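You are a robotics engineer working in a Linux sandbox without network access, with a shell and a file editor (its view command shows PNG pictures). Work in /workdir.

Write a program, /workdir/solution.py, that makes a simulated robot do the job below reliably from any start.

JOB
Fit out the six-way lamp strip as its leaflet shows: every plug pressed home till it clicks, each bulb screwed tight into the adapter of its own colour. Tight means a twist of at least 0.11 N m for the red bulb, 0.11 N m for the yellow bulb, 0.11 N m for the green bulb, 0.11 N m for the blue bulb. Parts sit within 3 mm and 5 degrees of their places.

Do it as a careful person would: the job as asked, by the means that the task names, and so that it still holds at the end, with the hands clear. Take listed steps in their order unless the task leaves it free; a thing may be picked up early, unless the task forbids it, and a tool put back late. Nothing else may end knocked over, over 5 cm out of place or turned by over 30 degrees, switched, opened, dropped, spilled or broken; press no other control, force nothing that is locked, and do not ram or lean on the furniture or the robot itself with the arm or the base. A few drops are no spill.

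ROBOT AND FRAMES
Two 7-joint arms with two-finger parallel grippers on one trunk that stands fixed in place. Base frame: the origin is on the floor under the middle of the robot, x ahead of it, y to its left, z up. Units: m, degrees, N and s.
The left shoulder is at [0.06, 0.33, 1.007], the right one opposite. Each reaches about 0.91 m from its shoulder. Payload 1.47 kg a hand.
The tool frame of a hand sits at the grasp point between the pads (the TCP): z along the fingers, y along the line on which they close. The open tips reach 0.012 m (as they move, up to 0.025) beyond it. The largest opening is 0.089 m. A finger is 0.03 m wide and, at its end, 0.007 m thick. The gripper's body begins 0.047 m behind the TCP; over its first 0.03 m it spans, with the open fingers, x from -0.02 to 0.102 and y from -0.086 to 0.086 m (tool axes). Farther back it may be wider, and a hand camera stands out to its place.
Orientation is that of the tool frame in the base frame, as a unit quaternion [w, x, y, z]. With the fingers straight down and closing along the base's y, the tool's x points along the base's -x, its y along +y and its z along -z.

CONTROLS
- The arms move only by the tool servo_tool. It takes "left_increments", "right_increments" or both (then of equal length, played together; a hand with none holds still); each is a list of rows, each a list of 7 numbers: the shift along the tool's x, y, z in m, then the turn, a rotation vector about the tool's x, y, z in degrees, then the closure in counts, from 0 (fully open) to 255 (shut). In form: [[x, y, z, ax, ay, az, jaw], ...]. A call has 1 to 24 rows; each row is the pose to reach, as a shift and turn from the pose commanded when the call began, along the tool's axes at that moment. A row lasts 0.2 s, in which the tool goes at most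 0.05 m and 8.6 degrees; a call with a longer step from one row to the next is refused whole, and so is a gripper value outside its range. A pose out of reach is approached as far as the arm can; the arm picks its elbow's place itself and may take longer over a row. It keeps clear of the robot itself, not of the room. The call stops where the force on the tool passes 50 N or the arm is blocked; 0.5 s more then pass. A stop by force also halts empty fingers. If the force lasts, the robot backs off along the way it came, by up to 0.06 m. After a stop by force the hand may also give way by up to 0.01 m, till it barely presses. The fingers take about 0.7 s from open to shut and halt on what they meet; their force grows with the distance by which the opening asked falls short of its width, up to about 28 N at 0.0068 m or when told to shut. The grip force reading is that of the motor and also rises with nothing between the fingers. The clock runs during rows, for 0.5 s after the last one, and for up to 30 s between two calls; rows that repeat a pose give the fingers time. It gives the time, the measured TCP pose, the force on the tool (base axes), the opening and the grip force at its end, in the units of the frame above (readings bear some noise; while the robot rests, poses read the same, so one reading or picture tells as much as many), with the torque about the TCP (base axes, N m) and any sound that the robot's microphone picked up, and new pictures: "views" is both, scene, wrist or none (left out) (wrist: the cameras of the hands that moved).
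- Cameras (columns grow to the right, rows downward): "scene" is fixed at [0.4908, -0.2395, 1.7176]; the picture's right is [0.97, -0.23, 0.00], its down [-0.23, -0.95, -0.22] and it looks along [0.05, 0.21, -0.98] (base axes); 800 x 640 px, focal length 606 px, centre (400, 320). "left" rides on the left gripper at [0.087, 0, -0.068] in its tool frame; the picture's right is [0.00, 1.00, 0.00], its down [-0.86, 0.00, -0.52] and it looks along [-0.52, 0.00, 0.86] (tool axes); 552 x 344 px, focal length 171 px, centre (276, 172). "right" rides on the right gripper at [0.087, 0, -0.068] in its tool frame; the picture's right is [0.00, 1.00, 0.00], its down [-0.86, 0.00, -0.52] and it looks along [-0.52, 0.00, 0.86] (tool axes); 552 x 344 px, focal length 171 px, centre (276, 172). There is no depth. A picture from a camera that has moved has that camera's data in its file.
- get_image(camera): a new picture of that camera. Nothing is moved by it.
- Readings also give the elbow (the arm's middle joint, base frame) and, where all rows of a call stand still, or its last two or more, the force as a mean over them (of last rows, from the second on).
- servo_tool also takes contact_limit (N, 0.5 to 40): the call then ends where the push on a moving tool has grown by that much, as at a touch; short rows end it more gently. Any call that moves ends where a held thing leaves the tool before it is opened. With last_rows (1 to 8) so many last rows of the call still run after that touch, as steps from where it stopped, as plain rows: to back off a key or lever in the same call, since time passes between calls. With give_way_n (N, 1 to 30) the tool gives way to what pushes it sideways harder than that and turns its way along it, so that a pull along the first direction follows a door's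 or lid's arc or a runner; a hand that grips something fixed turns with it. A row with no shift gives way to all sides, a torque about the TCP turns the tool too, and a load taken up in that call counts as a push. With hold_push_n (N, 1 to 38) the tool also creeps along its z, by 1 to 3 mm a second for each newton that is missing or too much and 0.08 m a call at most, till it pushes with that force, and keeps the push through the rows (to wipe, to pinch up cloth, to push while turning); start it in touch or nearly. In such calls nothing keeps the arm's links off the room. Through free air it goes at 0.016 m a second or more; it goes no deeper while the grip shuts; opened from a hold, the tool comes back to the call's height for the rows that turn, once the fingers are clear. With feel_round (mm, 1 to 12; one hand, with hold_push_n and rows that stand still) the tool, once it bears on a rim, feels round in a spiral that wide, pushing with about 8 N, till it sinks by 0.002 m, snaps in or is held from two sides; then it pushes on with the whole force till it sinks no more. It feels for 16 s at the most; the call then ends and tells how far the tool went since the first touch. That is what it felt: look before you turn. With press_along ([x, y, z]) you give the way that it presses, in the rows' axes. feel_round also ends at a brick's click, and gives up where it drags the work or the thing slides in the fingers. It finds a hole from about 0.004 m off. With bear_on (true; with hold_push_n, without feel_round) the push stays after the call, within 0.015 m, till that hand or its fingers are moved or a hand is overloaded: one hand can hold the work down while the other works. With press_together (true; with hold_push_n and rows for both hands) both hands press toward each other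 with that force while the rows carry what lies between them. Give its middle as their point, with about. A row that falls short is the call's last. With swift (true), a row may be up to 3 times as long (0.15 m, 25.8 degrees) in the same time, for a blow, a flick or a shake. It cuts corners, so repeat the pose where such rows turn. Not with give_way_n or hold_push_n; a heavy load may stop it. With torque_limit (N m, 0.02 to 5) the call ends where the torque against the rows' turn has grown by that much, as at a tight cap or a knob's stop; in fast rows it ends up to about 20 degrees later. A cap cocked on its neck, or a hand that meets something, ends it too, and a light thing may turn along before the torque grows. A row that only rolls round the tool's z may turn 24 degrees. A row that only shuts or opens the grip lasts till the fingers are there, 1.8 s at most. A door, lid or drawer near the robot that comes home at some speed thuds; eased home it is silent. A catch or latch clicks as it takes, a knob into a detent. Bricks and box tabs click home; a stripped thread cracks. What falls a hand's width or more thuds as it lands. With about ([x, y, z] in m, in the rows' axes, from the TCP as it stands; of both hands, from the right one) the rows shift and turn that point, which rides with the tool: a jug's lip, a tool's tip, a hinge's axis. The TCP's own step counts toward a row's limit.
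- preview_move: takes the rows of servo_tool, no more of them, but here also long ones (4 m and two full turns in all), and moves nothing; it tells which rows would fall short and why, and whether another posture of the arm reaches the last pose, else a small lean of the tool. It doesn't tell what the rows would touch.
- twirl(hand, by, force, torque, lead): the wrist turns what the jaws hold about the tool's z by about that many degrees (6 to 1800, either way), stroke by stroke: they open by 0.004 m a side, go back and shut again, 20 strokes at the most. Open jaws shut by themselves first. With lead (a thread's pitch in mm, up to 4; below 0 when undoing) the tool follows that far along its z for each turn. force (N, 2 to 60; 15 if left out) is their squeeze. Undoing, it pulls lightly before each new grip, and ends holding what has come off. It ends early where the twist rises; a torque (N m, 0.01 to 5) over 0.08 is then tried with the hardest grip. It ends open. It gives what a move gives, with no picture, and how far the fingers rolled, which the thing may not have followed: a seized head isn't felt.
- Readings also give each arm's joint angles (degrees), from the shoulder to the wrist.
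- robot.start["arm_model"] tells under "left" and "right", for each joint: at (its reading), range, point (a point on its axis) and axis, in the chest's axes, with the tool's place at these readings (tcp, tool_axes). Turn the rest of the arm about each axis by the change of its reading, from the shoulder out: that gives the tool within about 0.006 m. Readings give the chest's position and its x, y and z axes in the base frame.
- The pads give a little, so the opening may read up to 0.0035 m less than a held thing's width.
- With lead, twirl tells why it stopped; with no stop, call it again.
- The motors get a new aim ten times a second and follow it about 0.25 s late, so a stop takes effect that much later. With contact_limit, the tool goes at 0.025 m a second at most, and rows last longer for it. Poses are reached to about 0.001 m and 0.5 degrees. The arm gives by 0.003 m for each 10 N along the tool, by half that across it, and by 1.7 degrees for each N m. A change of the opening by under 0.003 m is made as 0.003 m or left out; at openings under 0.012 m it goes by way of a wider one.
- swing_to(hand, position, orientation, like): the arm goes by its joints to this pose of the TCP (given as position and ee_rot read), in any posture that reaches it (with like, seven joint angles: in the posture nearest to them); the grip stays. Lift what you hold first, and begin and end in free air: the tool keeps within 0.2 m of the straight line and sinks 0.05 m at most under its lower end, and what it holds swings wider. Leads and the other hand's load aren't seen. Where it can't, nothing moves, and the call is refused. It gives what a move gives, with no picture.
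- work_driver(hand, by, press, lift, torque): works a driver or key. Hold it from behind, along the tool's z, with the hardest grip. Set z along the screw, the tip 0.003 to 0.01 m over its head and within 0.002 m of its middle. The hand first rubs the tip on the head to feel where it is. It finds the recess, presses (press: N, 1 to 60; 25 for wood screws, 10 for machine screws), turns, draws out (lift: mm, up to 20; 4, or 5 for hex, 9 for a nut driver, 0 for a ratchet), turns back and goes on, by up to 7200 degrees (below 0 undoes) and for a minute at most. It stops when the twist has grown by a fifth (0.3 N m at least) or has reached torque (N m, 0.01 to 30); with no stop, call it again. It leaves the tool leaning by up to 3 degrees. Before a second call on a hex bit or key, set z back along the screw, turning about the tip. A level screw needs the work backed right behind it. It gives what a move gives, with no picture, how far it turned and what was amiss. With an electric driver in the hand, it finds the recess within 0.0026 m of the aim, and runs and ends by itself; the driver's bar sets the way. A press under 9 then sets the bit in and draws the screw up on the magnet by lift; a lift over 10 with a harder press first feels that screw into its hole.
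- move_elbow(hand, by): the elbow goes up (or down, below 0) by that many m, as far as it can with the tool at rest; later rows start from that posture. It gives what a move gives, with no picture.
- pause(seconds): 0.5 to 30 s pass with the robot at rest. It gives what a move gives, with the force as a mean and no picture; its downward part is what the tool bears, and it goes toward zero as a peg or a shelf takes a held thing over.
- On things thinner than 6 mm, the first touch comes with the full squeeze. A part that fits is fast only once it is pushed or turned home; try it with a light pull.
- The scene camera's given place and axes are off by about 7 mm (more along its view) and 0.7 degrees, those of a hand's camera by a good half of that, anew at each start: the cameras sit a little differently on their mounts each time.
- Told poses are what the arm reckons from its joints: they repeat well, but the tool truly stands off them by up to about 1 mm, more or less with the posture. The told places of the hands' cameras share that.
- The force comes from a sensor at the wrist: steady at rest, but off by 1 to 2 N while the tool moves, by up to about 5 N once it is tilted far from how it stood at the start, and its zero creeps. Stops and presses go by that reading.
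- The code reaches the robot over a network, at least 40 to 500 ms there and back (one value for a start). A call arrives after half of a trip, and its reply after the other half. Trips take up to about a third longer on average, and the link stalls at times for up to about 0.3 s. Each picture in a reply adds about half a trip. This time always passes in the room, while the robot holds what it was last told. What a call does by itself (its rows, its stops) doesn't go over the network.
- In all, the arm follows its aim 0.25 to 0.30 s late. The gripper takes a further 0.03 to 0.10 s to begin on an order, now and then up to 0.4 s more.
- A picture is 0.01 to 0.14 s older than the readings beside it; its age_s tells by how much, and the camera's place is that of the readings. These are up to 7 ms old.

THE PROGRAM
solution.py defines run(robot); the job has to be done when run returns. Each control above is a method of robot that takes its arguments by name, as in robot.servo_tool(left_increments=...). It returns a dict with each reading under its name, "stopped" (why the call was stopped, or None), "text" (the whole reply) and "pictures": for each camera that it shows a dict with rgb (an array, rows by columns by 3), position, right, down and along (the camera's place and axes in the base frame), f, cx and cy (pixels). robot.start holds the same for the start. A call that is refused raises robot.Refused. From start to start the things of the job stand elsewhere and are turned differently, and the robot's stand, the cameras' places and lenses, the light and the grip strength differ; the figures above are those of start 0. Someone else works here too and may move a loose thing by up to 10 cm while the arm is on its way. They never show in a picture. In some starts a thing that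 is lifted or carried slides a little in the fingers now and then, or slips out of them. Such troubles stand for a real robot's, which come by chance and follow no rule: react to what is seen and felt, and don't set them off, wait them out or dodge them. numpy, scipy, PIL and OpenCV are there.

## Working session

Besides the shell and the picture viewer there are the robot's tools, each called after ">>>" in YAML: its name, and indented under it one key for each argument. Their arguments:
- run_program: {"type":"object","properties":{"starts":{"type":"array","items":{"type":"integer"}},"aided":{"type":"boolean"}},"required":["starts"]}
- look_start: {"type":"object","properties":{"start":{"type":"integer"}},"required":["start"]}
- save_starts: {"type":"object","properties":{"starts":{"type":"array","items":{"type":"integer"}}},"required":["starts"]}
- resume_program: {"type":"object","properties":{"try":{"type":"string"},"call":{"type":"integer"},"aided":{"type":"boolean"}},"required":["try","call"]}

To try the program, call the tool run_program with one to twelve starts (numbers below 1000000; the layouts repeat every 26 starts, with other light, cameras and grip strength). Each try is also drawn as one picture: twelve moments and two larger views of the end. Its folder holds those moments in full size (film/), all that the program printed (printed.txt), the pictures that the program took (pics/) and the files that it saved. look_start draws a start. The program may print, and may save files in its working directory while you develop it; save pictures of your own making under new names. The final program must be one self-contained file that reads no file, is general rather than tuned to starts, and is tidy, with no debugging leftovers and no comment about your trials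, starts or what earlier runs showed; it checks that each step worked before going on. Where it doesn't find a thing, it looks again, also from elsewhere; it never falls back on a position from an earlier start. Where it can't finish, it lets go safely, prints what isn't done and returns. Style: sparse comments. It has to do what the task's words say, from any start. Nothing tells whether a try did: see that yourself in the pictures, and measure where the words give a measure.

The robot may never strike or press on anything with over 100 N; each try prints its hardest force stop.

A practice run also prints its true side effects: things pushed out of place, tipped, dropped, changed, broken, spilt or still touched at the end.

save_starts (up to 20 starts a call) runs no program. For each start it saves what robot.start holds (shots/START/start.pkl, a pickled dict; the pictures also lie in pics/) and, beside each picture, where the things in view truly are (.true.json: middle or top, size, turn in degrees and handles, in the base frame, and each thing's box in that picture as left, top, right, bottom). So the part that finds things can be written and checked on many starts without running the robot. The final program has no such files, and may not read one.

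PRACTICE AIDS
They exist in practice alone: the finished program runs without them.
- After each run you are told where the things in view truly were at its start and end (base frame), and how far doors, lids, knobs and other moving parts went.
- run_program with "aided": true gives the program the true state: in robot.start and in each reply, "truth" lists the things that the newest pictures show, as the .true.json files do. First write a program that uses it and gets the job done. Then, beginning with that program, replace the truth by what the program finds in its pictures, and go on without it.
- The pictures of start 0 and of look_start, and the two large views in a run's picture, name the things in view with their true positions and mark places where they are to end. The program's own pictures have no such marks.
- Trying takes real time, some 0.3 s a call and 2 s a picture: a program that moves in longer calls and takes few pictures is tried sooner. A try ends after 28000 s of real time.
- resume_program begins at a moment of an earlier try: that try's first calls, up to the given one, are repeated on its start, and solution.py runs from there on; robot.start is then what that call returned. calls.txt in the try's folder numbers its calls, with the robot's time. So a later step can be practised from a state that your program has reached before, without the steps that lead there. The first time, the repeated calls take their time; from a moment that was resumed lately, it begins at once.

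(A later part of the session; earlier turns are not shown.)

>>> run_program:
  starts: [222,223,224,225,226,227,228,229,230,231,232,233]
  aided: false

```text
start 222: the program ran to its end; ended at 1348 s after 661 calls; force stops 0; side effects: none; picture: runs/050_start222/film.png
truly, at the start (base frame, m): dome night light middle [0.341, -0.033, 0.754], turned -126.0 degrees; dome night light middle [0.524, 0.1, 0.753], turned 50.0 degrees; red bulb adapter middle [0.302, 0.041, 0.75], turned 139.0 degrees; yellow bulb adapter middle [0.698, -0.095, 0.75], turned -126.0 degrees; green bulb adapter middle [0.7, -0.182, 0.75], turned 21.0 degrees; blue bulb adapter middle [0.59, -0.063, 0.777], turned -97.0 degrees; red bulb middle [0.422, -0.092, 0.749], turned 137.0 degrees; yellow bulb middle [0.595, 0.034, 0.749], turned -38.0 degrees; green bulb middle [0.459, 0.146, 0.749], turned -134.0 degrees; blue bulb middle [0.628, -0.239, 0.749], turned -165.0 degrees; lamp strip leaflet middle [0.75, 0.194, 0.863], turned -42.0 degrees
truly, at the end (base frame, m): dome night light middle [0.565, 0.163, 0.781], turned 180.0 degrees; dome night light middle [0.701, 0.027, 0.781], turned 180.0 degrees; red bulb adapter middle [0.521, 0.208, 0.785], turned 180.0 degrees; yellow bulb adapter middle [0.611, 0.118, 0.785], turned 0.0 degrees; green bulb adapter middle [0.656, 0.073, 0.785], turned 0.0 degrees; blue bulb adapter middle [0.747, -0.018, 0.785], turned 180.0 degrees; red bulb middle [0.521, 0.208, 0.841], turned -150.0 degrees; yellow bulb middle [0.611, 0.118, 0.841], turned -86.0 degrees; green bulb middle [0.656, 0.072, 0.841], turned -168.0 degrees; blue bulb middle [0.748, -0.018, 0.841], turned 176.0 degrees
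The lamp strip is fitted out.

start 223: the program ran to its end; ended at 1408 s after 633 calls; force stops 0; side effects: none; picture: runs/050_start223/film.png
truly, at the start (base frame, m): dome night light middle [0.6, -0.225, 0.753], turned 176.0 degrees; dome night light middle [0.577, 0.187, 0.754], turned -170.0 degrees; red bulb adapter middle [0.415, 0.209, 0.75], turned 171.0 degrees; yellow bulb adapter middle [0.59, 0.067, 0.75], turned 159.0 degrees; green bulb adapter middle [0.585, -0.097, 0.75], turned 161.0 degrees; blue bulb adapter middle [0.423, -0.26, 0.75], turned -16.0 degrees; red bulb middle [0.379, -0.063, 0.749], turned 61.0 degrees; yellow bulb middle [0.394, 0.042, 0.749], turned 26.0 degrees; green bulb middle [0.388, 0.129, 0.749], turned 107.0 degrees; blue bulb middle [0.519, -0.274, 0.749], turned 131.0 degrees; stand post middle [0.5, -0.36, 0.8], turned -90.0 degrees; stopper rod middle [0.558, -0.36, 0.806], turned -90.0 degrees; bean hopper middle [0.63, -0.36, 0.778], turned -90.0 degrees; spacer sleeve middle [0.435, -0.445, 0.745], turned -90.0 degrees
truly, at the end (base frame, m): dome night light middle [0.665, 0.066, 0.781], turned 135.0 degrees; dome night light middle [0.665, -0.126, 0.781], turned -45.0 degrees; red bulb adapter middle [0.665, 0.13, 0.785], turned 135.0 degrees; yellow bulb adapter middle [0.665, 0.002, 0.785], turned 135.0 degrees; green bulb adapter middle [0.665, -0.062, 0.785], turned 135.0 degrees; blue bulb adapter middle [0.665, -0.19, 0.785], turned 135.0 degrees; red bulb middle [0.664, 0.131, 0.841], turned 173.0 degrees; yellow bulb middle [0.664, 0.003, 0.841], turned 102.0 degrees; green bulb middle [0.665, -0.062, 0.841], turned -147.0 degrees; blue bulb middle [0.665, -0.19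, 0.841], turned -104.0 degrees
The lamp strip is fitted out.

start 224: the program ran to its end; ended at 1454 s after 715 calls; force stops 0; side effects: none; picture: runs/050_start224/film.png
truly, at the start (base frame, m): dome night light middle [0.221, -0.191, 0.754], turned 106.0 degrees; dome night light middle [0.447, -0.245, 0.753], turned 16.0 degrees; red bulb adapter middle [0.226, -0.295, 0.75], turned 82.0 degrees; yellow bulb adapter middle [0.425, -0.391, 0.75], turned -179.0 degrees; green bulb adapter middle [0.239, -0.619, 0.75], turned 55.0 degrees; blue bulb adapter middle [0.346, -0.686, 0.75], turned -168.0 degrees; red bulb middle [0.232, -0.428, 0.749], turned 79.0 degrees; yellow bulb middle [0.441, -0.509, 0.749], turned -63.0 degrees; green bulb middle [0.426, -0.581, 0.749], turned 180.0 degrees; blue bulb middle [0.375, -0.516, 0.772], turned -90.0 degrees; stand post middle [0.35, -0.76, 0.8], turned -90.0 degrees; stopper rod middle [0.408, -0.76, 0.806], turned -90.0 degrees; spacer sleeve middle [0.285, -0.845, 0.745], turned -90.0 degrees; clamp knob middle [0.28, -0.935, 0.741], turned -90.0 degrees; bean hopper middle [0.48, -0.76, 0.778], turned -90.0 degrees; swing arm middle [0.36, -0.938, 0.741], turned -96.0 degrees
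truly, at the end (base frame, m): dome night light middle [0.515, -0.526, 0.781], turned 135.0 degrees; dome night light middle [0.516, -0.334, 0.781], turned 135.0 degrees; red bulb adapter middle [0.515, -0.27, 0.785], turned 135.0 degrees; yellow bulb adapter middle [0.515, -0.398, 0.785], turned 135.0 degrees; green bulb adapter middle [0.516, -0.462, 0.785], turned -45.0 degrees; blue bulb adapter middle [0.516, -0.59, 0.785], turned -45.0 degrees; red bulb middle [0.515, -0.27, 0.841], turned -42.0 degrees; yellow bulb middle [0.515, -0.398, 0.841], turned -76.0 degrees; green bulb middle [0.516, -0.462, 0.841], turned 173.0 degrees; blue bulb middle [0.516, -0.59, 0.841], turned -79.0 degrees; stand post middle [0.35, -0.76, 0.8], turned -90.0 degrees
no way to bring the red adapter to its place
out of the arm's reach
out of the arm's reach
out of the arm's reach
the red adapter does not go in
The lamp strip is fitted out.

start 225: the program ran to its end; ended at 1484 s after 737 calls; force stops 0; side effects: none; picture: runs/050_start225/film.png
truly, at the start (base frame, m): dome night light middle [0.575, 0.04, 0.753], turned -80.0 degrees; dome night light middle [0.408, -0.08, 0.753], turned 174.0 degrees; red bulb adapter middle [0.279, 0.053, 0.75], turned 131.0 degrees; yellow bulb adapter middle [0.703, -0.093, 0.75], turned -152.0 degrees; green bulb adapter middle [0.647, -0.282, 0.75], turned -60.0 degrees; blue bulb adapter middle [0.688, -0.169, 0.75], turned 43.0 degrees; red bulb middle [0.506, -0.182, 0.749], turned 102.0 degrees; yellow bulb middle [0.504, 0.13, 0.752], turned 70.0 degrees; green bulb middle [0.347, -0.008, 0.749], turned 171.0 degrees; blue bulb middle [0.595, -0.064, 0.772], turned -45.0 degrees; lamp strip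 leaflet middle [0.752, 0.232, 0.863], turned -44.0 degrees
truly, at the end (base frame, m): dome night light middle [0.566, 0.163, 0.781], turned -180.0 degrees; dome night light middle [0.701, 0.028, 0.781], turned 180.0 degrees; red bulb adapter middle [0.52, 0.209, 0.785], turned 180.0 degrees; yellow bulb adapter middle [0.61, 0.118, 0.785], turned 0.0 degrees; green bulb adapter middle [0.656, 0.073, 0.785], turned 0.0 degrees; blue bulb adapter middle [0.746, -0.018, 0.785], turned 0.0 degrees; red bulb middle [0.52, 0.209, 0.841], turned -69.0 degrees; yellow bulb middle [0.61, 0.118, 0.841], turned -98.0 degrees; green bulb middle [0.656, 0.073, 0.841], turned -129.0 degrees; blue bulb middle [0.746, -0.018, 0.841], turned -54.0 degrees
the blue bulb does not get tight
The lamp strip is fitted out.

start 226: the program ran to its end; ended at 1442 s after 708 calls; force stops 0; side effects: none; picture: runs/050_start226/film.png
truly, at the start (base frame, m): dome night light middle [0.497, 0.202, 0.754], turned 150.0 degrees; dome night light middle [0.425, 0.259, 0.754], turned -112.0 degrees; red bulb adapter middle [0.397, -0.005, 0.75], turned 135.0 degrees; yellow bulb adapter middle [0.684, 0.007, 0.75], turned 109.0 degrees; green bulb adapter middle [0.706, -0.136, 0.75], turned -89.0 degrees; blue bulb adapter middle [0.605, -0.148, 0.777], turned -163.0 degrees; red bulb middle [0.462, -0.079, 0.749], turned 110.0 degrees; yellow bulb middle [0.547, 0.15, 0.749], turned -176.0 degrees; green bulb middle [0.612, 0.063, 0.749], turned -65.0 degrees; blue bulb middle [0.729, -0.066, 0.749], turned -148.0 degrees; stand post middle [0.75, -0.184, 0.8], turned -45.0 degrees; stopper rod middle [0.791, -0.143, 0.806], turned -45.0 degrees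; lamp strip leaflet middle [0.755, 0.256, 0.863], turned -45.0 degrees; spacer sleeve middle [0.764, -0.29, 0.745], turned -45.0 degrees
truly, at the end (base frame, m): dome night light middle [0.565, 0.234, 0.781], turned -180.0 degrees; dome night light middle [0.701, 0.098, 0.781], turned 180.0 degrees; red bulb adapter middle [0.52, 0.279, 0.785], turned 180.0 degrees; yellow bulb adapter middle [0.611, 0.189, 0.785], turned 0.0 degrees; green bulb adapter middle [0.656, 0.143, 0.785], turned 180.0 degrees; blue bulb adapter middle [0.746, 0.053, 0.785], turned 180.0 degrees; red bulb middle [0.52, 0.28, 0.841], turned -130.0 degrees; yellow bulb middle [0.611, 0.188, 0.841], turned -152.0 degrees; green bulb middle [0.656, 0.143, 0.841], turned -123.0 degrees; blue bulb middle [0.746, 0.053, 0.841], turned -157.0 degrees
The lamp strip is fitted out.

start 227: the program ran to its end; ended at 1738 s after 710 calls; force stops 0; side effects: none; picture: runs/050_start227/film.png
truly, at the start (base frame, m): dome night light middle [0.417, 0.211, 0.753], turned -160.0 degrees; dome night light middle [0.331, 0.199, 0.754], turned 127.0 degrees; red bulb adapter middle [0.298, 0.025, 0.75], turned -71.0 degrees; yellow bulb adapter middle [0.584, 0.067, 0.756], turned -163.0 degrees; green bulb adapter middle [0.625, 0.002, 0.75], turned 133.0 degrees; blue bulb adapter middle [0.6, -0.212, 0.75], turned 41.0 degrees; red bulb middle [0.685, -0.134, 0.749], turned -122.0 degrees; yellow bulb middle [0.43, -0.114, 0.749], turned -103.0 degrees; green bulb middle [0.381, 0.036, 0.772], turned -45.0 degrees; blue bulb middle [0.438, 0.092, 0.772], turned -19.0 degrees; lamp strip leaflet middle [0.711, 0.273, 0.863], turned -44.0 degrees
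truly, at the end (base frame, m): dome night light middle [0.666, 0.063, 0.781], turned 0.0 degrees; dome night light middle [0.53, 0.199, 0.781], turned 0.0 degrees; red bulb adapter middle [0.485, 0.244, 0.785], turned 180.0 degrees; yellow bulb adapter middle [0.576, 0.153, 0.785], turned 180.0 degrees; green bulb adapter middle [0.621, 0.108, 0.785], turned 180.0 degrees; blue bulb adapter middle [0.711, 0.018, 0.785], turned 180.0 degrees; red bulb middle [0.484, 0.244, 0.841], turned -158.0 degrees; yellow bulb middle [0.576, 0.154, 0.841], turned -97.0 degrees; green bulb middle [0.621, 0.109, 0.841], turned -21.0 degrees; blue bulb middle [0.711, 0.018, 0.841], turned -54.0 degrees
the red bulb is not where it was
the red bulb is not where it was
no way to bring the green adapter to its place
The lamp strip is fitted out.

start 228: the program ran to its end; ended at 1259 s after 606 calls; force stops 0; side effects: none; picture: runs/050_start228/film.png
truly, at the start (base frame, m): dome night light middle [0.444, 0.075, 0.753], turned -107.0 degrees; dome night light middle [0.521, 0.027, 0.753], turned 166.0 degrees; red bulb adapter middle [0.474, -0.21, 0.75], turned 103.0 degrees; yellow bulb adapter middle [0.636, -0.396, 0.75], turned -155.0 degrees; green bulb adapter middle [0.545, -0.308, 0.75], turned -180.0 degrees; blue bulb adapter middle [0.775, -0.226, 0.75], turned -36.0 degrees; red bulb middle [0.702, -0.137, 0.749], turned -45.0 degrees; yellow bulb middle [0.573, -0.017, 0.749], turned 92.0 degrees; green bulb middle [0.393, -0.124, 0.749], turned -50.0 degrees; blue bulb middle [0.705, -0.299, 0.749], turned 56.0 degrees; stand post middle [0.785, -0.361, 0.8], turned -45.0 degrees; stopper rod middle [0.826, -0.32, 0.806],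 turned -45.0 degrees; spacer sleeve middle [0.799, -0.467, 0.745], turned -45.0 degrees; bean hopper middle [0.877, -0.269, 0.778], turned -45.0 degrees
truly, at the end (base frame, m): dome night light middle [0.601, 0.057, 0.781], turned 180.0 degrees; dome night light middle [0.736, -0.078, 0.781], turned -180.0 degrees; red bulb adapter middle [0.555, 0.103, 0.785], turned 180.0 degrees; yellow bulb adapter middle [0.646, 0.012, 0.785], turned 180.0 degrees; green bulb adapter middle [0.692, -0.033, 0.785], turned 0.0 degrees; blue bulb adapter middle [0.782, -0.124, 0.785], turned 180.0 degrees; red bulb middle [0.555, 0.103, 0.841], turned -66.0 degrees; yellow bulb middle [0.645, 0.012, 0.841], turned -179.0 degrees; green bulb middle [0.692, -0.033, 0.841], turned -148.0 degrees; blue bulb middle [0.782, -0.124, 0.841], turned -83.0 degrees
The lamp strip is fitted out.

start 229: the program ran to its end; ended at 1256 s after 624 calls; force stops 0; side effects: none; picture: runs/050_start229/film.png
truly, at the start (base frame, m): dome night light middle [0.528, 0.108, 0.753], turned 101.0 degrees; dome night light middle [0.366, 0.159, 0.753], turned 102.0 degrees; red bulb adapter middle [0.667, -0.066, 0.75], turned -128.0 degrees; yellow bulb adapter middle [0.424, 0.178, 0.751], turned -138.0 degrees; green bulb adapter middle [0.649, -0.224, 0.75], turned -161.0 degrees; blue bulb adapter middle [0.599, -0.182, 0.777], turned -45.0 degrees; red bulb middle [0.538, -0.121, 0.772], turned -45.0 degrees; yellow bulb middle [0.38, -0.058, 0.749], turned -45.0 degrees; green bulb middle [0.305, 0.036, 0.749], turned 150.0 degrees; blue bulb middle [0.739, -0.154, 0.749], turned 158.0 degrees; lamp strip leaflet middle [0.757, 0.207, 0.863], turned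 -50.0 degrees; stand post middle [0.75, -0.255, 0.8], turned -45.0 degrees; stopper rod middle [0.791, -0.214, 0.806], turned -45.0 degrees
truly, at the end (base frame, m): dome night light middle [0.701, 0.028, 0.781], turned 180.0 degrees; dome night light middle [0.565, 0.164, 0.781], turned -180.0 degrees; red bulb adapter middle [0.52, 0.209, 0.785], turned 180.0 degrees; yellow bulb adapter middle [0.611, 0.118, 0.785], turned 180.0 degrees; green bulb adapter middle [0.656, 0.073, 0.785], turned 180.0 degrees; blue bulb adapter middle [0.746, -0.018, 0.785], turned 0.0 degrees; red bulb middle [0.521, 0.209, 0.841], turned 10.0 degrees; yellow bulb middle [0.611, 0.118, 0.841], turned -48.0 degrees; green bulb middle [0.656, 0.073, 0.841], turned -132.0 degrees; blue bulb middle [0.746, -0.017, 0.841], turned -143.0 degrees
the night light slipped from the fingers
The lamp strip is fitted out.

start 230: the program ran to its end; ended at 1241 s after 556 calls; force stops 0; side effects: ls adapter2 on the floor; picture: runs/050_start230/film.png
truly, at the start (base frame, m): dome night light middle [0.495, 0.02, 0.773], turned -90.0 degrees; dome night light middle [0.41, 0.18, 0.754], turned 160.0 degrees; red bulb adapter middle [0.644, 0.029, 0.75], turned -140.0 degrees; yellow bulb adapter middle [0.632, -0.18, 0.75], turned 143.0 degrees; green bulb adapter middle [0.628, -0.105, 0.75], turned 173.0 degrees; blue bulb adapter middle [0.456, -0.277, 0.75], turned -63.0 degrees; red bulb middle [0.495, -0.066, 0.772], turned -90.0 degrees; yellow bulb middle [0.52, 0.251, 0.749], turned 22.0 degrees; green bulb middle [0.631, -0.029, 0.749], turned -160.0 degrees; blue bulb middle [0.55, -0.234, 0.749], turned 64.0 degrees; stand post middle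 [0.55, -0.31, 0.8], turned -90.0 degrees; stopper rod middle [0.608, -0.31, 0.806], turned -90.0 degrees; spacer sleeve middle [0.485, -0.395, 0.745], turned -90.0 degrees; bean hopper middle [0.68, -0.31, 0.778], turned -90.0 degrees; clamp knob middle [0.48, -0.485, 0.741], turned -90.0 degrees; swing arm middle [0.56, -0.487, 0.741], turned -96.0 degrees
truly, at the end (base frame, m): dome night light middle [0.715, 0.116, 0.781], turned -45.0 degrees; dome night light middle [0.715, -0.076, 0.781], turned -45.0 degrees; red bulb adapter middle [0.715, 0.18, 0.785], turned -45.0 degrees; yellow bulb adapter middle [0.715, 0.052, 0.785], turned -45.0 degrees; green bulb adapter middle [0.418, 1.221, 0.021], turned 144.0 degrees; blue bulb adapter middle [0.715, -0.14, 0.785], turned -45.0 degrees; red bulb middle [0.495, -0.066, 0.772], turned -90.0 degrees; yellow bulb middle [0.494, 0.106, 0.772], turned 69.0 degrees; green bulb middle [0.57, 0.02, 0.773], turned -175.0 degrees; blue bulb middle [0.532, -0.223, 0.749], turned 135.0 degrees
the blue adapter is not where it was
the blue bulb is not where it was
the pins of the green adapter do not find their holes
the green adapter slipped from the fingers
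not found: green adapter
not found: green adapter
not found: green adapter
not found: green adapter
not found: green adapter
not found: green adapter
not found: green adapter
not found: green adapter
Not done: green adapter, red bulb, yellow bulb, green bulb, blue bulb

start 231: the program ran to its end; ended at 1319 s after 613 calls; force stops 0; side effects: none; picture: runs/050_start231/film.png
truly, at the start (base frame, m): dome night light middle [0.238, -0.315, 0.753], turned 176.0 degrees; dome night light middle [0.424, -0.072, 0.753], turned 169.0 degrees; red bulb adapter middle [0.285, -0.04, 0.75], turned 5.0 degrees; yellow bulb adapter middle [0.444, -0.269, 0.75], turned 55.0 degrees; green bulb adapter middle [0.432, -0.38, 0.751], turned 175.0 degrees; blue bulb adapter middle [0.229, -0.438, 0.75], turned 18.0 degrees; red bulb middle [0.207, -0.23, 0.747], turned 139.0 degrees; yellow bulb middle [0.457, -0.186, 0.752], turned 54.0 degrees; green bulb middle [0.236, -0.156, 0.749], turned 131.0 degrees; blue bulb middle [0.311, -0.536, 0.749], turned 136.0 degrees; stopper rod middle [0.408, -0.61, 0.806], turned -90.0 degrees; bean hopper middle [0.48, -0.61, 0.778], turned -90.0 degrees; stand post middle [0.35, -0.61, 0.8], turned -90.0 degrees; lamp strip leaflet middle [0.676, -0.353, 0.863], turned -90.0 degrees; spacer sleeve middle [0.285, -0.695, 0.745], turned -90.0 degrees; swing arm middle [0.36, -0.788, 0.741], turned -96.0 degrees
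truly, at the end (base frame, m): dome night light middle [0.516, -0.376, 0.781], turned -45.0 degrees; dome night light middle [0.515, -0.184, 0.781], turned -45.0 degrees; red bulb adapter middle [0.515, -0.12, 0.785], turned 135.0 degrees; yellow bulb adapter middle [0.515, -0.248, 0.785], turned 135.0 degrees; green bulb adapter middle [0.516, -0.312, 0.785], turned -45.0 degrees; blue bulb adapter middle [0.515, -0.44, 0.785], turned -45.0 degrees; red bulb middle [0.515, -0.12, 0.841], turned 86.0 degrees; yellow bulb middle [0.515, -0.247, 0.841], turned 115.0 degrees; green bulb middle [0.516, -0.312, 0.841], turned -102.0 degrees; blue bulb middle [0.515, -0.44, 0.841], turned 140.0 degrees; spacer sleeve middle [0.285, -0.695, 0.745], turned -90.0 degrees; stand post middle [0.35, -0.61, 0.8], turned -90.0 degrees; clamp knob middle [0.28, -0.785, 0.741], turned -90.0 degrees
the blue adapter slipped from the fingers
The lamp strip is fitted out.

start 232: the program ran to its end; ended at 1656 s after 669 calls; force stops 0; side effects: none; picture: runs/050_start232/film.png
truly, at the start (base frame, m): dome night light middle [0.612, 0.013, 0.754], turned -110.0 degrees; dome night light middle [0.335, -0.011, 0.753], turned 68.0 degrees; red bulb adapter middle [0.263, 0.07, 0.75], turned -78.0 degrees; yellow bulb adapter middle [0.451, -0.12, 0.75], turned -58.0 degrees; green bulb adapter middle [0.651, -0.049, 0.75], turned -148.0 degrees; blue bulb adapter middle [0.648, -0.246, 0.75], turned -136.0 degrees; red bulb middle [0.679, -0.128, 0.749], turned -142.0 degrees; yellow bulb middle [0.455, 0.182, 0.752], turned 74.0 degrees; green bulb middle [0.381, 0.036, 0.772], turned -45.0 degrees; blue bulb middle [0.54, 0.07, 0.749], turned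 -103.0 degrees; stand post middle [0.714, -0.219, 0.8], turned -45.0 degrees; stopper rod middle [0.755, -0.178, 0.806], turned -45.0 degrees; bean hopper middle [0.806, -0.127, 0.778], turned -45.0 degrees; spacer sleeve middle [0.728, -0.325, 0.745], turned -45.0 degrees
truly, at the end (base frame, m): dome night light middle [0.53, 0.199, 0.781], turned -180.0 degrees; dome night light middle [0.665, 0.063, 0.781], turned 180.0 degrees; red bulb adapter middle [0.484, 0.244, 0.785], turned 0.0 degrees; yellow bulb adapter middle [0.575, 0.153, 0.785], turned 0.0 degrees; green bulb adapter middle [0.621, 0.108, 0.785], turned 180.0 degrees; blue bulb adapter middle [0.711, 0.017, 0.785], turned 0.0 degrees; red bulb middle [0.483, 0.244, 0.841], turned -144.0 degrees; yellow bulb middle [0.575, 0.153, 0.841], turned -124.0 degrees; green bulb middle [0.621, 0.108, 0.841], turned -7.0 degrees; blue bulb middle [0.71, 0.017, 0.841], turned 164.0 degrees
The lamp strip is fitted out.

start 233: the program ran to its end; ended at 1560 s after 688 calls; force stops 0; side effects: none; picture: runs/050_start233/film.png
truly, at the start (base frame, m): dome night light middle [0.477, 0.011, 0.773], turned -45.0 degrees; dome night light middle [0.319, 0.047, 0.754], turned -144.0 degrees; red bulb adapter middle [0.64, 0.047, 0.75], turned -124.0 degrees; yellow bulb adapter middle [0.585, -0.174, 0.75], turned -53.0 degrees; green bulb adapter middle [0.613, 0.018, 0.777], turned -156.0 degrees; blue bulb adapter middle [0.71, -0.034, 0.75], turned -69.0 degrees; red bulb middle [0.574, 0.126, 0.749], turned -87.0 degrees; yellow bulb middle [0.46, 0.208, 0.749], turned -137.0 degrees; green bulb middle [0.456, -0.062, 0.749], turned -84.0 degrees; blue bulb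 middle [0.684, -0.16, 0.749], turned -116.0 degrees; stand post middle [0.75, -0.184, 0.8], turned -45.0 degrees; stopper rod middle [0.791, -0.143, 0.806], turned -45.0 degrees; lamp strip leaflet middle [0.74, 0.261, 0.863], turned -45.0 degrees; spacer sleeve middle [0.764, -0.29, 0.745], turned -45.0 degrees
truly, at the end (base frame, m): dome night light middle [0.565, 0.234, 0.781], turned 0.0 degrees; dome night light middle [0.701, 0.098, 0.781], turned 180.0 degrees; red bulb adapter middle [0.52, 0.279, 0.785], turned 180.0 degrees; yellow bulb adapter middle [0.611, 0.189, 0.785], turned 0.0 degrees; green bulb adapter middle [0.657, 0.144, 0.785], turned 0.0 degrees; blue bulb adapter middle [0.746, 0.053, 0.785], turned 0.0 degrees; red bulb middle [0.52, 0.28, 0.841], turned -55.0 degrees; yellow bulb middle [0.612, 0.189, 0.841], turned -151.0 degrees; green bulb middle [0.657, 0.144, 0.841], turned -78.0 degrees; blue bulb middle [0.746, 0.053, 0.841], turned -152.0 degrees
something holds the green adapter down
The lamp strip is fitted out.
```

```bash
cd /workdir; ls runs/050_start230 runs/050_start230/film; wc -l runs/050_start230/calls.txt; sed -n 395,480p runs/050_start230/calls.txt | cut -c1-130; ls runs/050_start230/pics | grep png | tr '\n' ' ' | cut -c1-2500
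```

```text
runs/050_start230:
calls.txt
film
film.png
pics
printed.txt
solution.py

runs/050_start230/film:
00_0s.png
01_63s.png
02_119s.png
03_190s.png
04_270s.png
05_409s.png
06_568s.png
07_798s.png
08_937s.png
09_1048s.png
10_1132s.png
11_1241s.png
555 runs/050_start230/calls.txt
395 932.2 s swing_to
396 932.6 s get_image
397 937.1 s servo_tool
398 938.4 s servo_tool
399 939.9 s servo_tool
400 942.4 s swing_to
401 945.2 s swing_to
402 945.6 s get_image
403 950.0 s servo_tool
404 953.1 s swing_to
405 954.5 s swing_to
406 955.0 s get_image
407 956.4 s servo_tool
408 959.8 s servo_tool
409 962.5 s servo_tool
410 968.3 s servo_tool
411 968.7 s get_image
412 971.7 s swing_to
413 973.7 s swing_to
414 975.7 s swing_to
415 977.9 s swing_to
416 978.2 s get_image
417 981.4 s servo_tool
418 982.7 s servo_tool
419 984.3 s servo_tool
420 986.7 s swing_to
421 988.5 s swing_to
422 989.1 s get_image
423 992.5 s swing_to
424 993.0 s get_image
425 995.8 s servo_tool
426 1000.3 s swing_to
427 1000.6 s get_image
428 1002.2 s servo_tool
429 1005.7 s servo_tool
430 1007.6 s servo_tool
431 1013.6 s servo_tool
432 1014.8 s servo_tool
433 1016.3 s servo_tool
434 1019.3 s swing_to
435 1020.7 s swing_to
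436 1021.2 s get_image
437 1025.9 s swing_to
438 1027.3 s swing_to
439 1027.7 s get_image
440 1030.2 s swing_to
441 1030.5 s get_image
442 1033.4 s swing_to
443 1034.9 s swing_to
444 1038.2 s swing_to
445 1039.5 s swing_to
446 1040.0 s get_image
447 1042.1 s swing_to
448 1042.5 s get_image
449 1045.8 s swing_to
450 1047.4 s swing_to
451 1047.8 s get_image
452 1052.7 s swing_to
453 1054.0 s swing_to
454 1054.4 s get_image
455 1056.7 s swing_to
456 1057.0 s get_image
457 1060.5 s swing_to
458 1062.0 s swing_to
459 1065.2 s swing_to
460 1066.4 s swing_to
461 1066.8 s get_image
462 1069.7 s swing_to
463 1070.2 s get_image
464 1073.7 s swing_to
465 1075.2 s swing_to
466 1075.6 s get_image
467 1080.2 s swing_to
468 1081.7 s swing_to
469 1082.0 s get_image
470 1084.4 s swing_to
471 1084.8 s get_image
472 1087.9 s swing_to
473 1090.2 s swing_to
474 1093.5 s swing_to
475 1094.8 s swing_to
476 1095.2 s get_image
477 1098.6 s swing_to
478 1099.1 s get_image
479 1101.6 s swing_to
480 1103.9 s swing_to
000_left.png 000_right.png 000_scene.png 009_scene.png 013_left.png 015_left.png 018_left.png 021_left.png 026_left.png 033_left.png 038_left.png 051_left.png 053_left.png 057_left.png 064_left.png 066_left.png 073_left.png 076_left.png 080_left.png 086_left.png 089_left.png 101_left.png 103_left.png 107_left.png 113_left.png 117_left.png 127_right.png 129_right.png 132_right.png 138_right.png 140_right.png 154_right.png 158_right.png 162_scene.png 166_left.png 168_left.png 171_left.png 177_left.png 181_left.png 190_left.png 195_left.png 197_left.png 210_left.png 213_left.png 218_left.png 224_left.png 229_left.png 239_right.png 244_right.png 248_right.png 260_right.png 264_right.png 268_right.png 273_right.png 277_right.png 282_right.png 284_right.png 288_right.png 294_right.png 298_right.png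 305_right.png 311_right.png 314_right.png 330_right.png 333_right.png 336_right.png 342_right.png 344_right.png 352_left.png 355_left.png 360_left.png 363_scene.png 366_left.png 371_left.png 374_left.png 380_left.png 383_left.png 388_left.png 393_left.png 397_left.png 407_right.png 412_right.png 414_right.png 444_right.png 451_scene.png 455_left.png 460_left.png 466_left.png 472_left.png 474_left.png 478_left.png 487_scene.png 490_left.png 492_left.png 497_right.png 499_right.png 502_scene.png 505_left.png 507_left.png 512_right.png 514_right.png 517_scene.png 520_left.png 522_left.png 527_right.png 529_right.png 532_scene.png 535_left.png 537_left.png 542_right.png 544_right.png 547_scene.png 550_left.png 552_left.png 557_right.png 559_right.png 562_scene.png 565_left.png 567_left.png 572_right.png 574_right.png 577_scene.png 580_left.png 582_left.png 587_right.png 589_right.png 592_scene.png 595_left.png 597_left.png 602_right.png 604_right.png 
```

View /workdir/runs/050_start230/film.png

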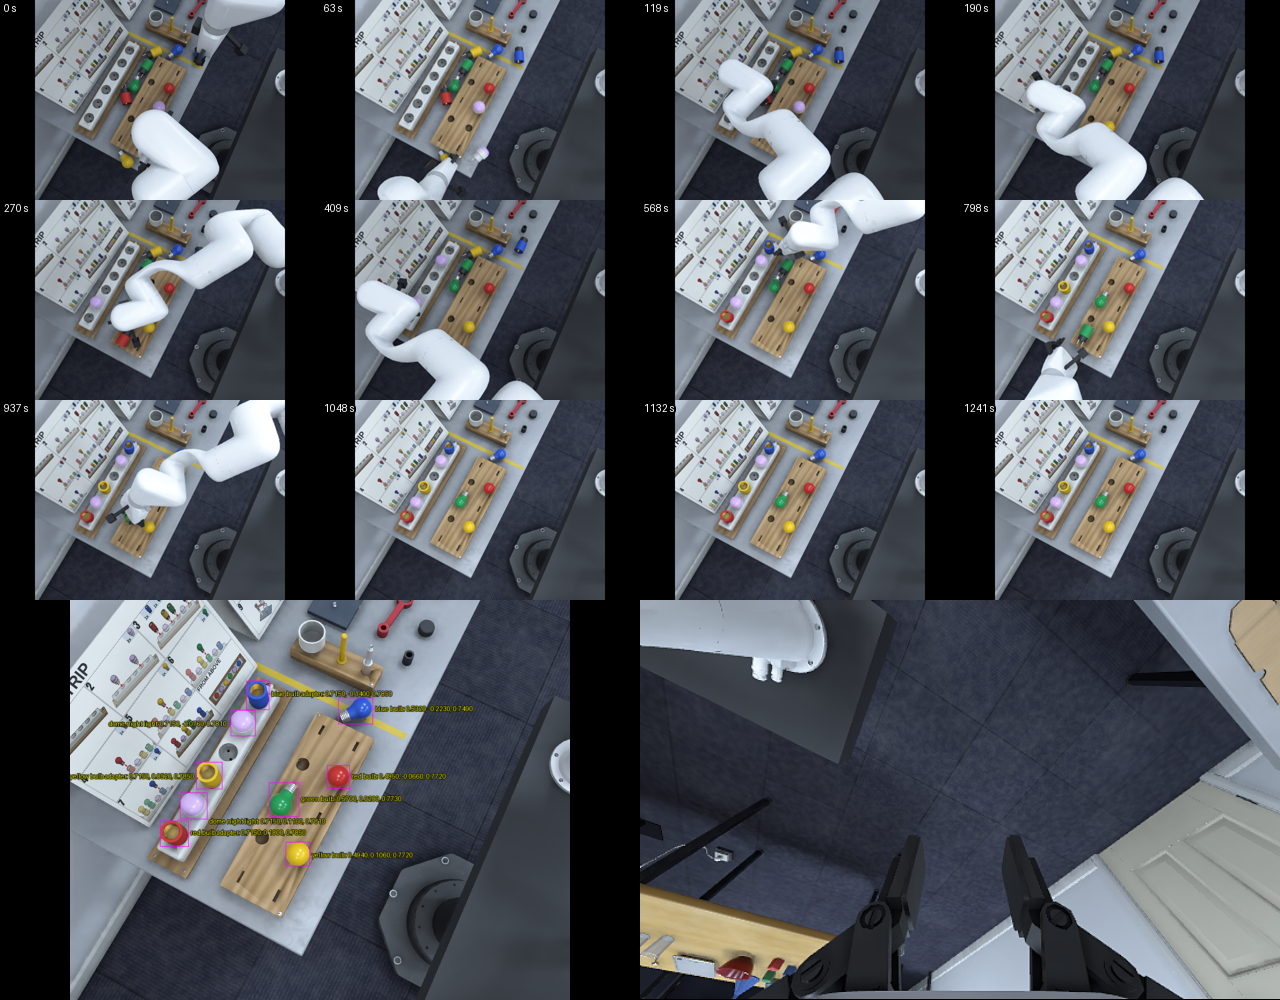

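```bash
cd /workdir && cmp solution.py tmp/final_v1.py && wc -l solution.py src/*.py && ls runs | tail -15 && sed -n 395,440p runs/050_start230/calls.txt | cut -c1-200 && ls runs/050_start230/pics | tail -50
```

```text
  2127 solution.py
   117 src/a_geom.py
   268 src/b_solids.py
   265 src/c_vision.py
   245 src/d_parts.py
   137 src/e_arm.py
   108 src/f_hand.py
   153 src/g_plan.py
   286 src/h_cell.py
   354 src/i_handling.py
   176 src/j_job.py
  4236 total
049_start220
049_start221
049_start79
050_start222
050_start223
050_start224
050_start225
050_start226
050_start227
050_start228
050_start229
050_start230
050_start231
050_start232
050_start233
395 932.2 s swing_to
396 932.6 s get_image
397 937.1 s servo_tool
398 938.4 s servo_tool
399 939.9 s servo_tool
400 942.4 s swing_to
401 945.2 s swing_to
402 945.6 s get_image
403 950.0 s servo_tool
404 953.1 s swing_to
405 954.5 s swing_to
406 955.0 s get_image
407 956.4 s servo_tool
408 959.8 s servo_tool
409 962.5 s servo_tool
410 968.3 s servo_tool
411 968.7 s get_image
412 971.7 s swing_to
413 973.7 s swing_to
414 975.7 s swing_to
415 977.9 s swing_to
416 978.2 s get_image
417 981.4 s servo_tool
418 982.7 s servo_tool
419 984.3 s servo_tool
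420 986.7 s swing_to
421 988.5 s swing_to
422 989.1 s get_image
423 992.5 s swing_to
424 993.0 s get_image
425 995.8 s servo_tool
426 1000.3 s swing_to
427 1000.6 s get_image
428 1002.2 s servo_tool
429 1005.7 s servo_tool
430 1007.6 s servo_tool
431 1013.6 s servo_tool
432 1014.8 s servo_tool
433 1016.3 s servo_tool
434 1019.3 s swing_to
435 1020.7 s swing_to
436 1021.2 s get_image
437 1025.9 s swing_to
438 1027.3 s swing_to
439 1027.7 s get_image
440 1030.2 s swing_to
532_scene.json
532_scene.png
535_left.json
535_left.png
537_left.json
537_left.png
542_right.json
542_right.png
544_right.json
544_right.png
547_scene.json
547_scene.png
550_left.json
550_left.png
552_left.json
552_left.png
557_right.json
557_right.png
559_right.json
559_right.png
562_scene.json
562_scene.png
565_left.json
565_left.png
567_left.json
567_left.png
572_right.json
572_right.png
574_right.json
574_right.png
577_scene.json
577_scene.png
580_left.json
580_left.png
582_left.json
582_left.png
587_right.json
587_right.png
589_right.json
589_right.png
592_scene.json
592_scene.png
595_left.json
595_left.png
597_left.json
597_left.png
602_right.json
602_right.png
604_right.json
604_right.png
```

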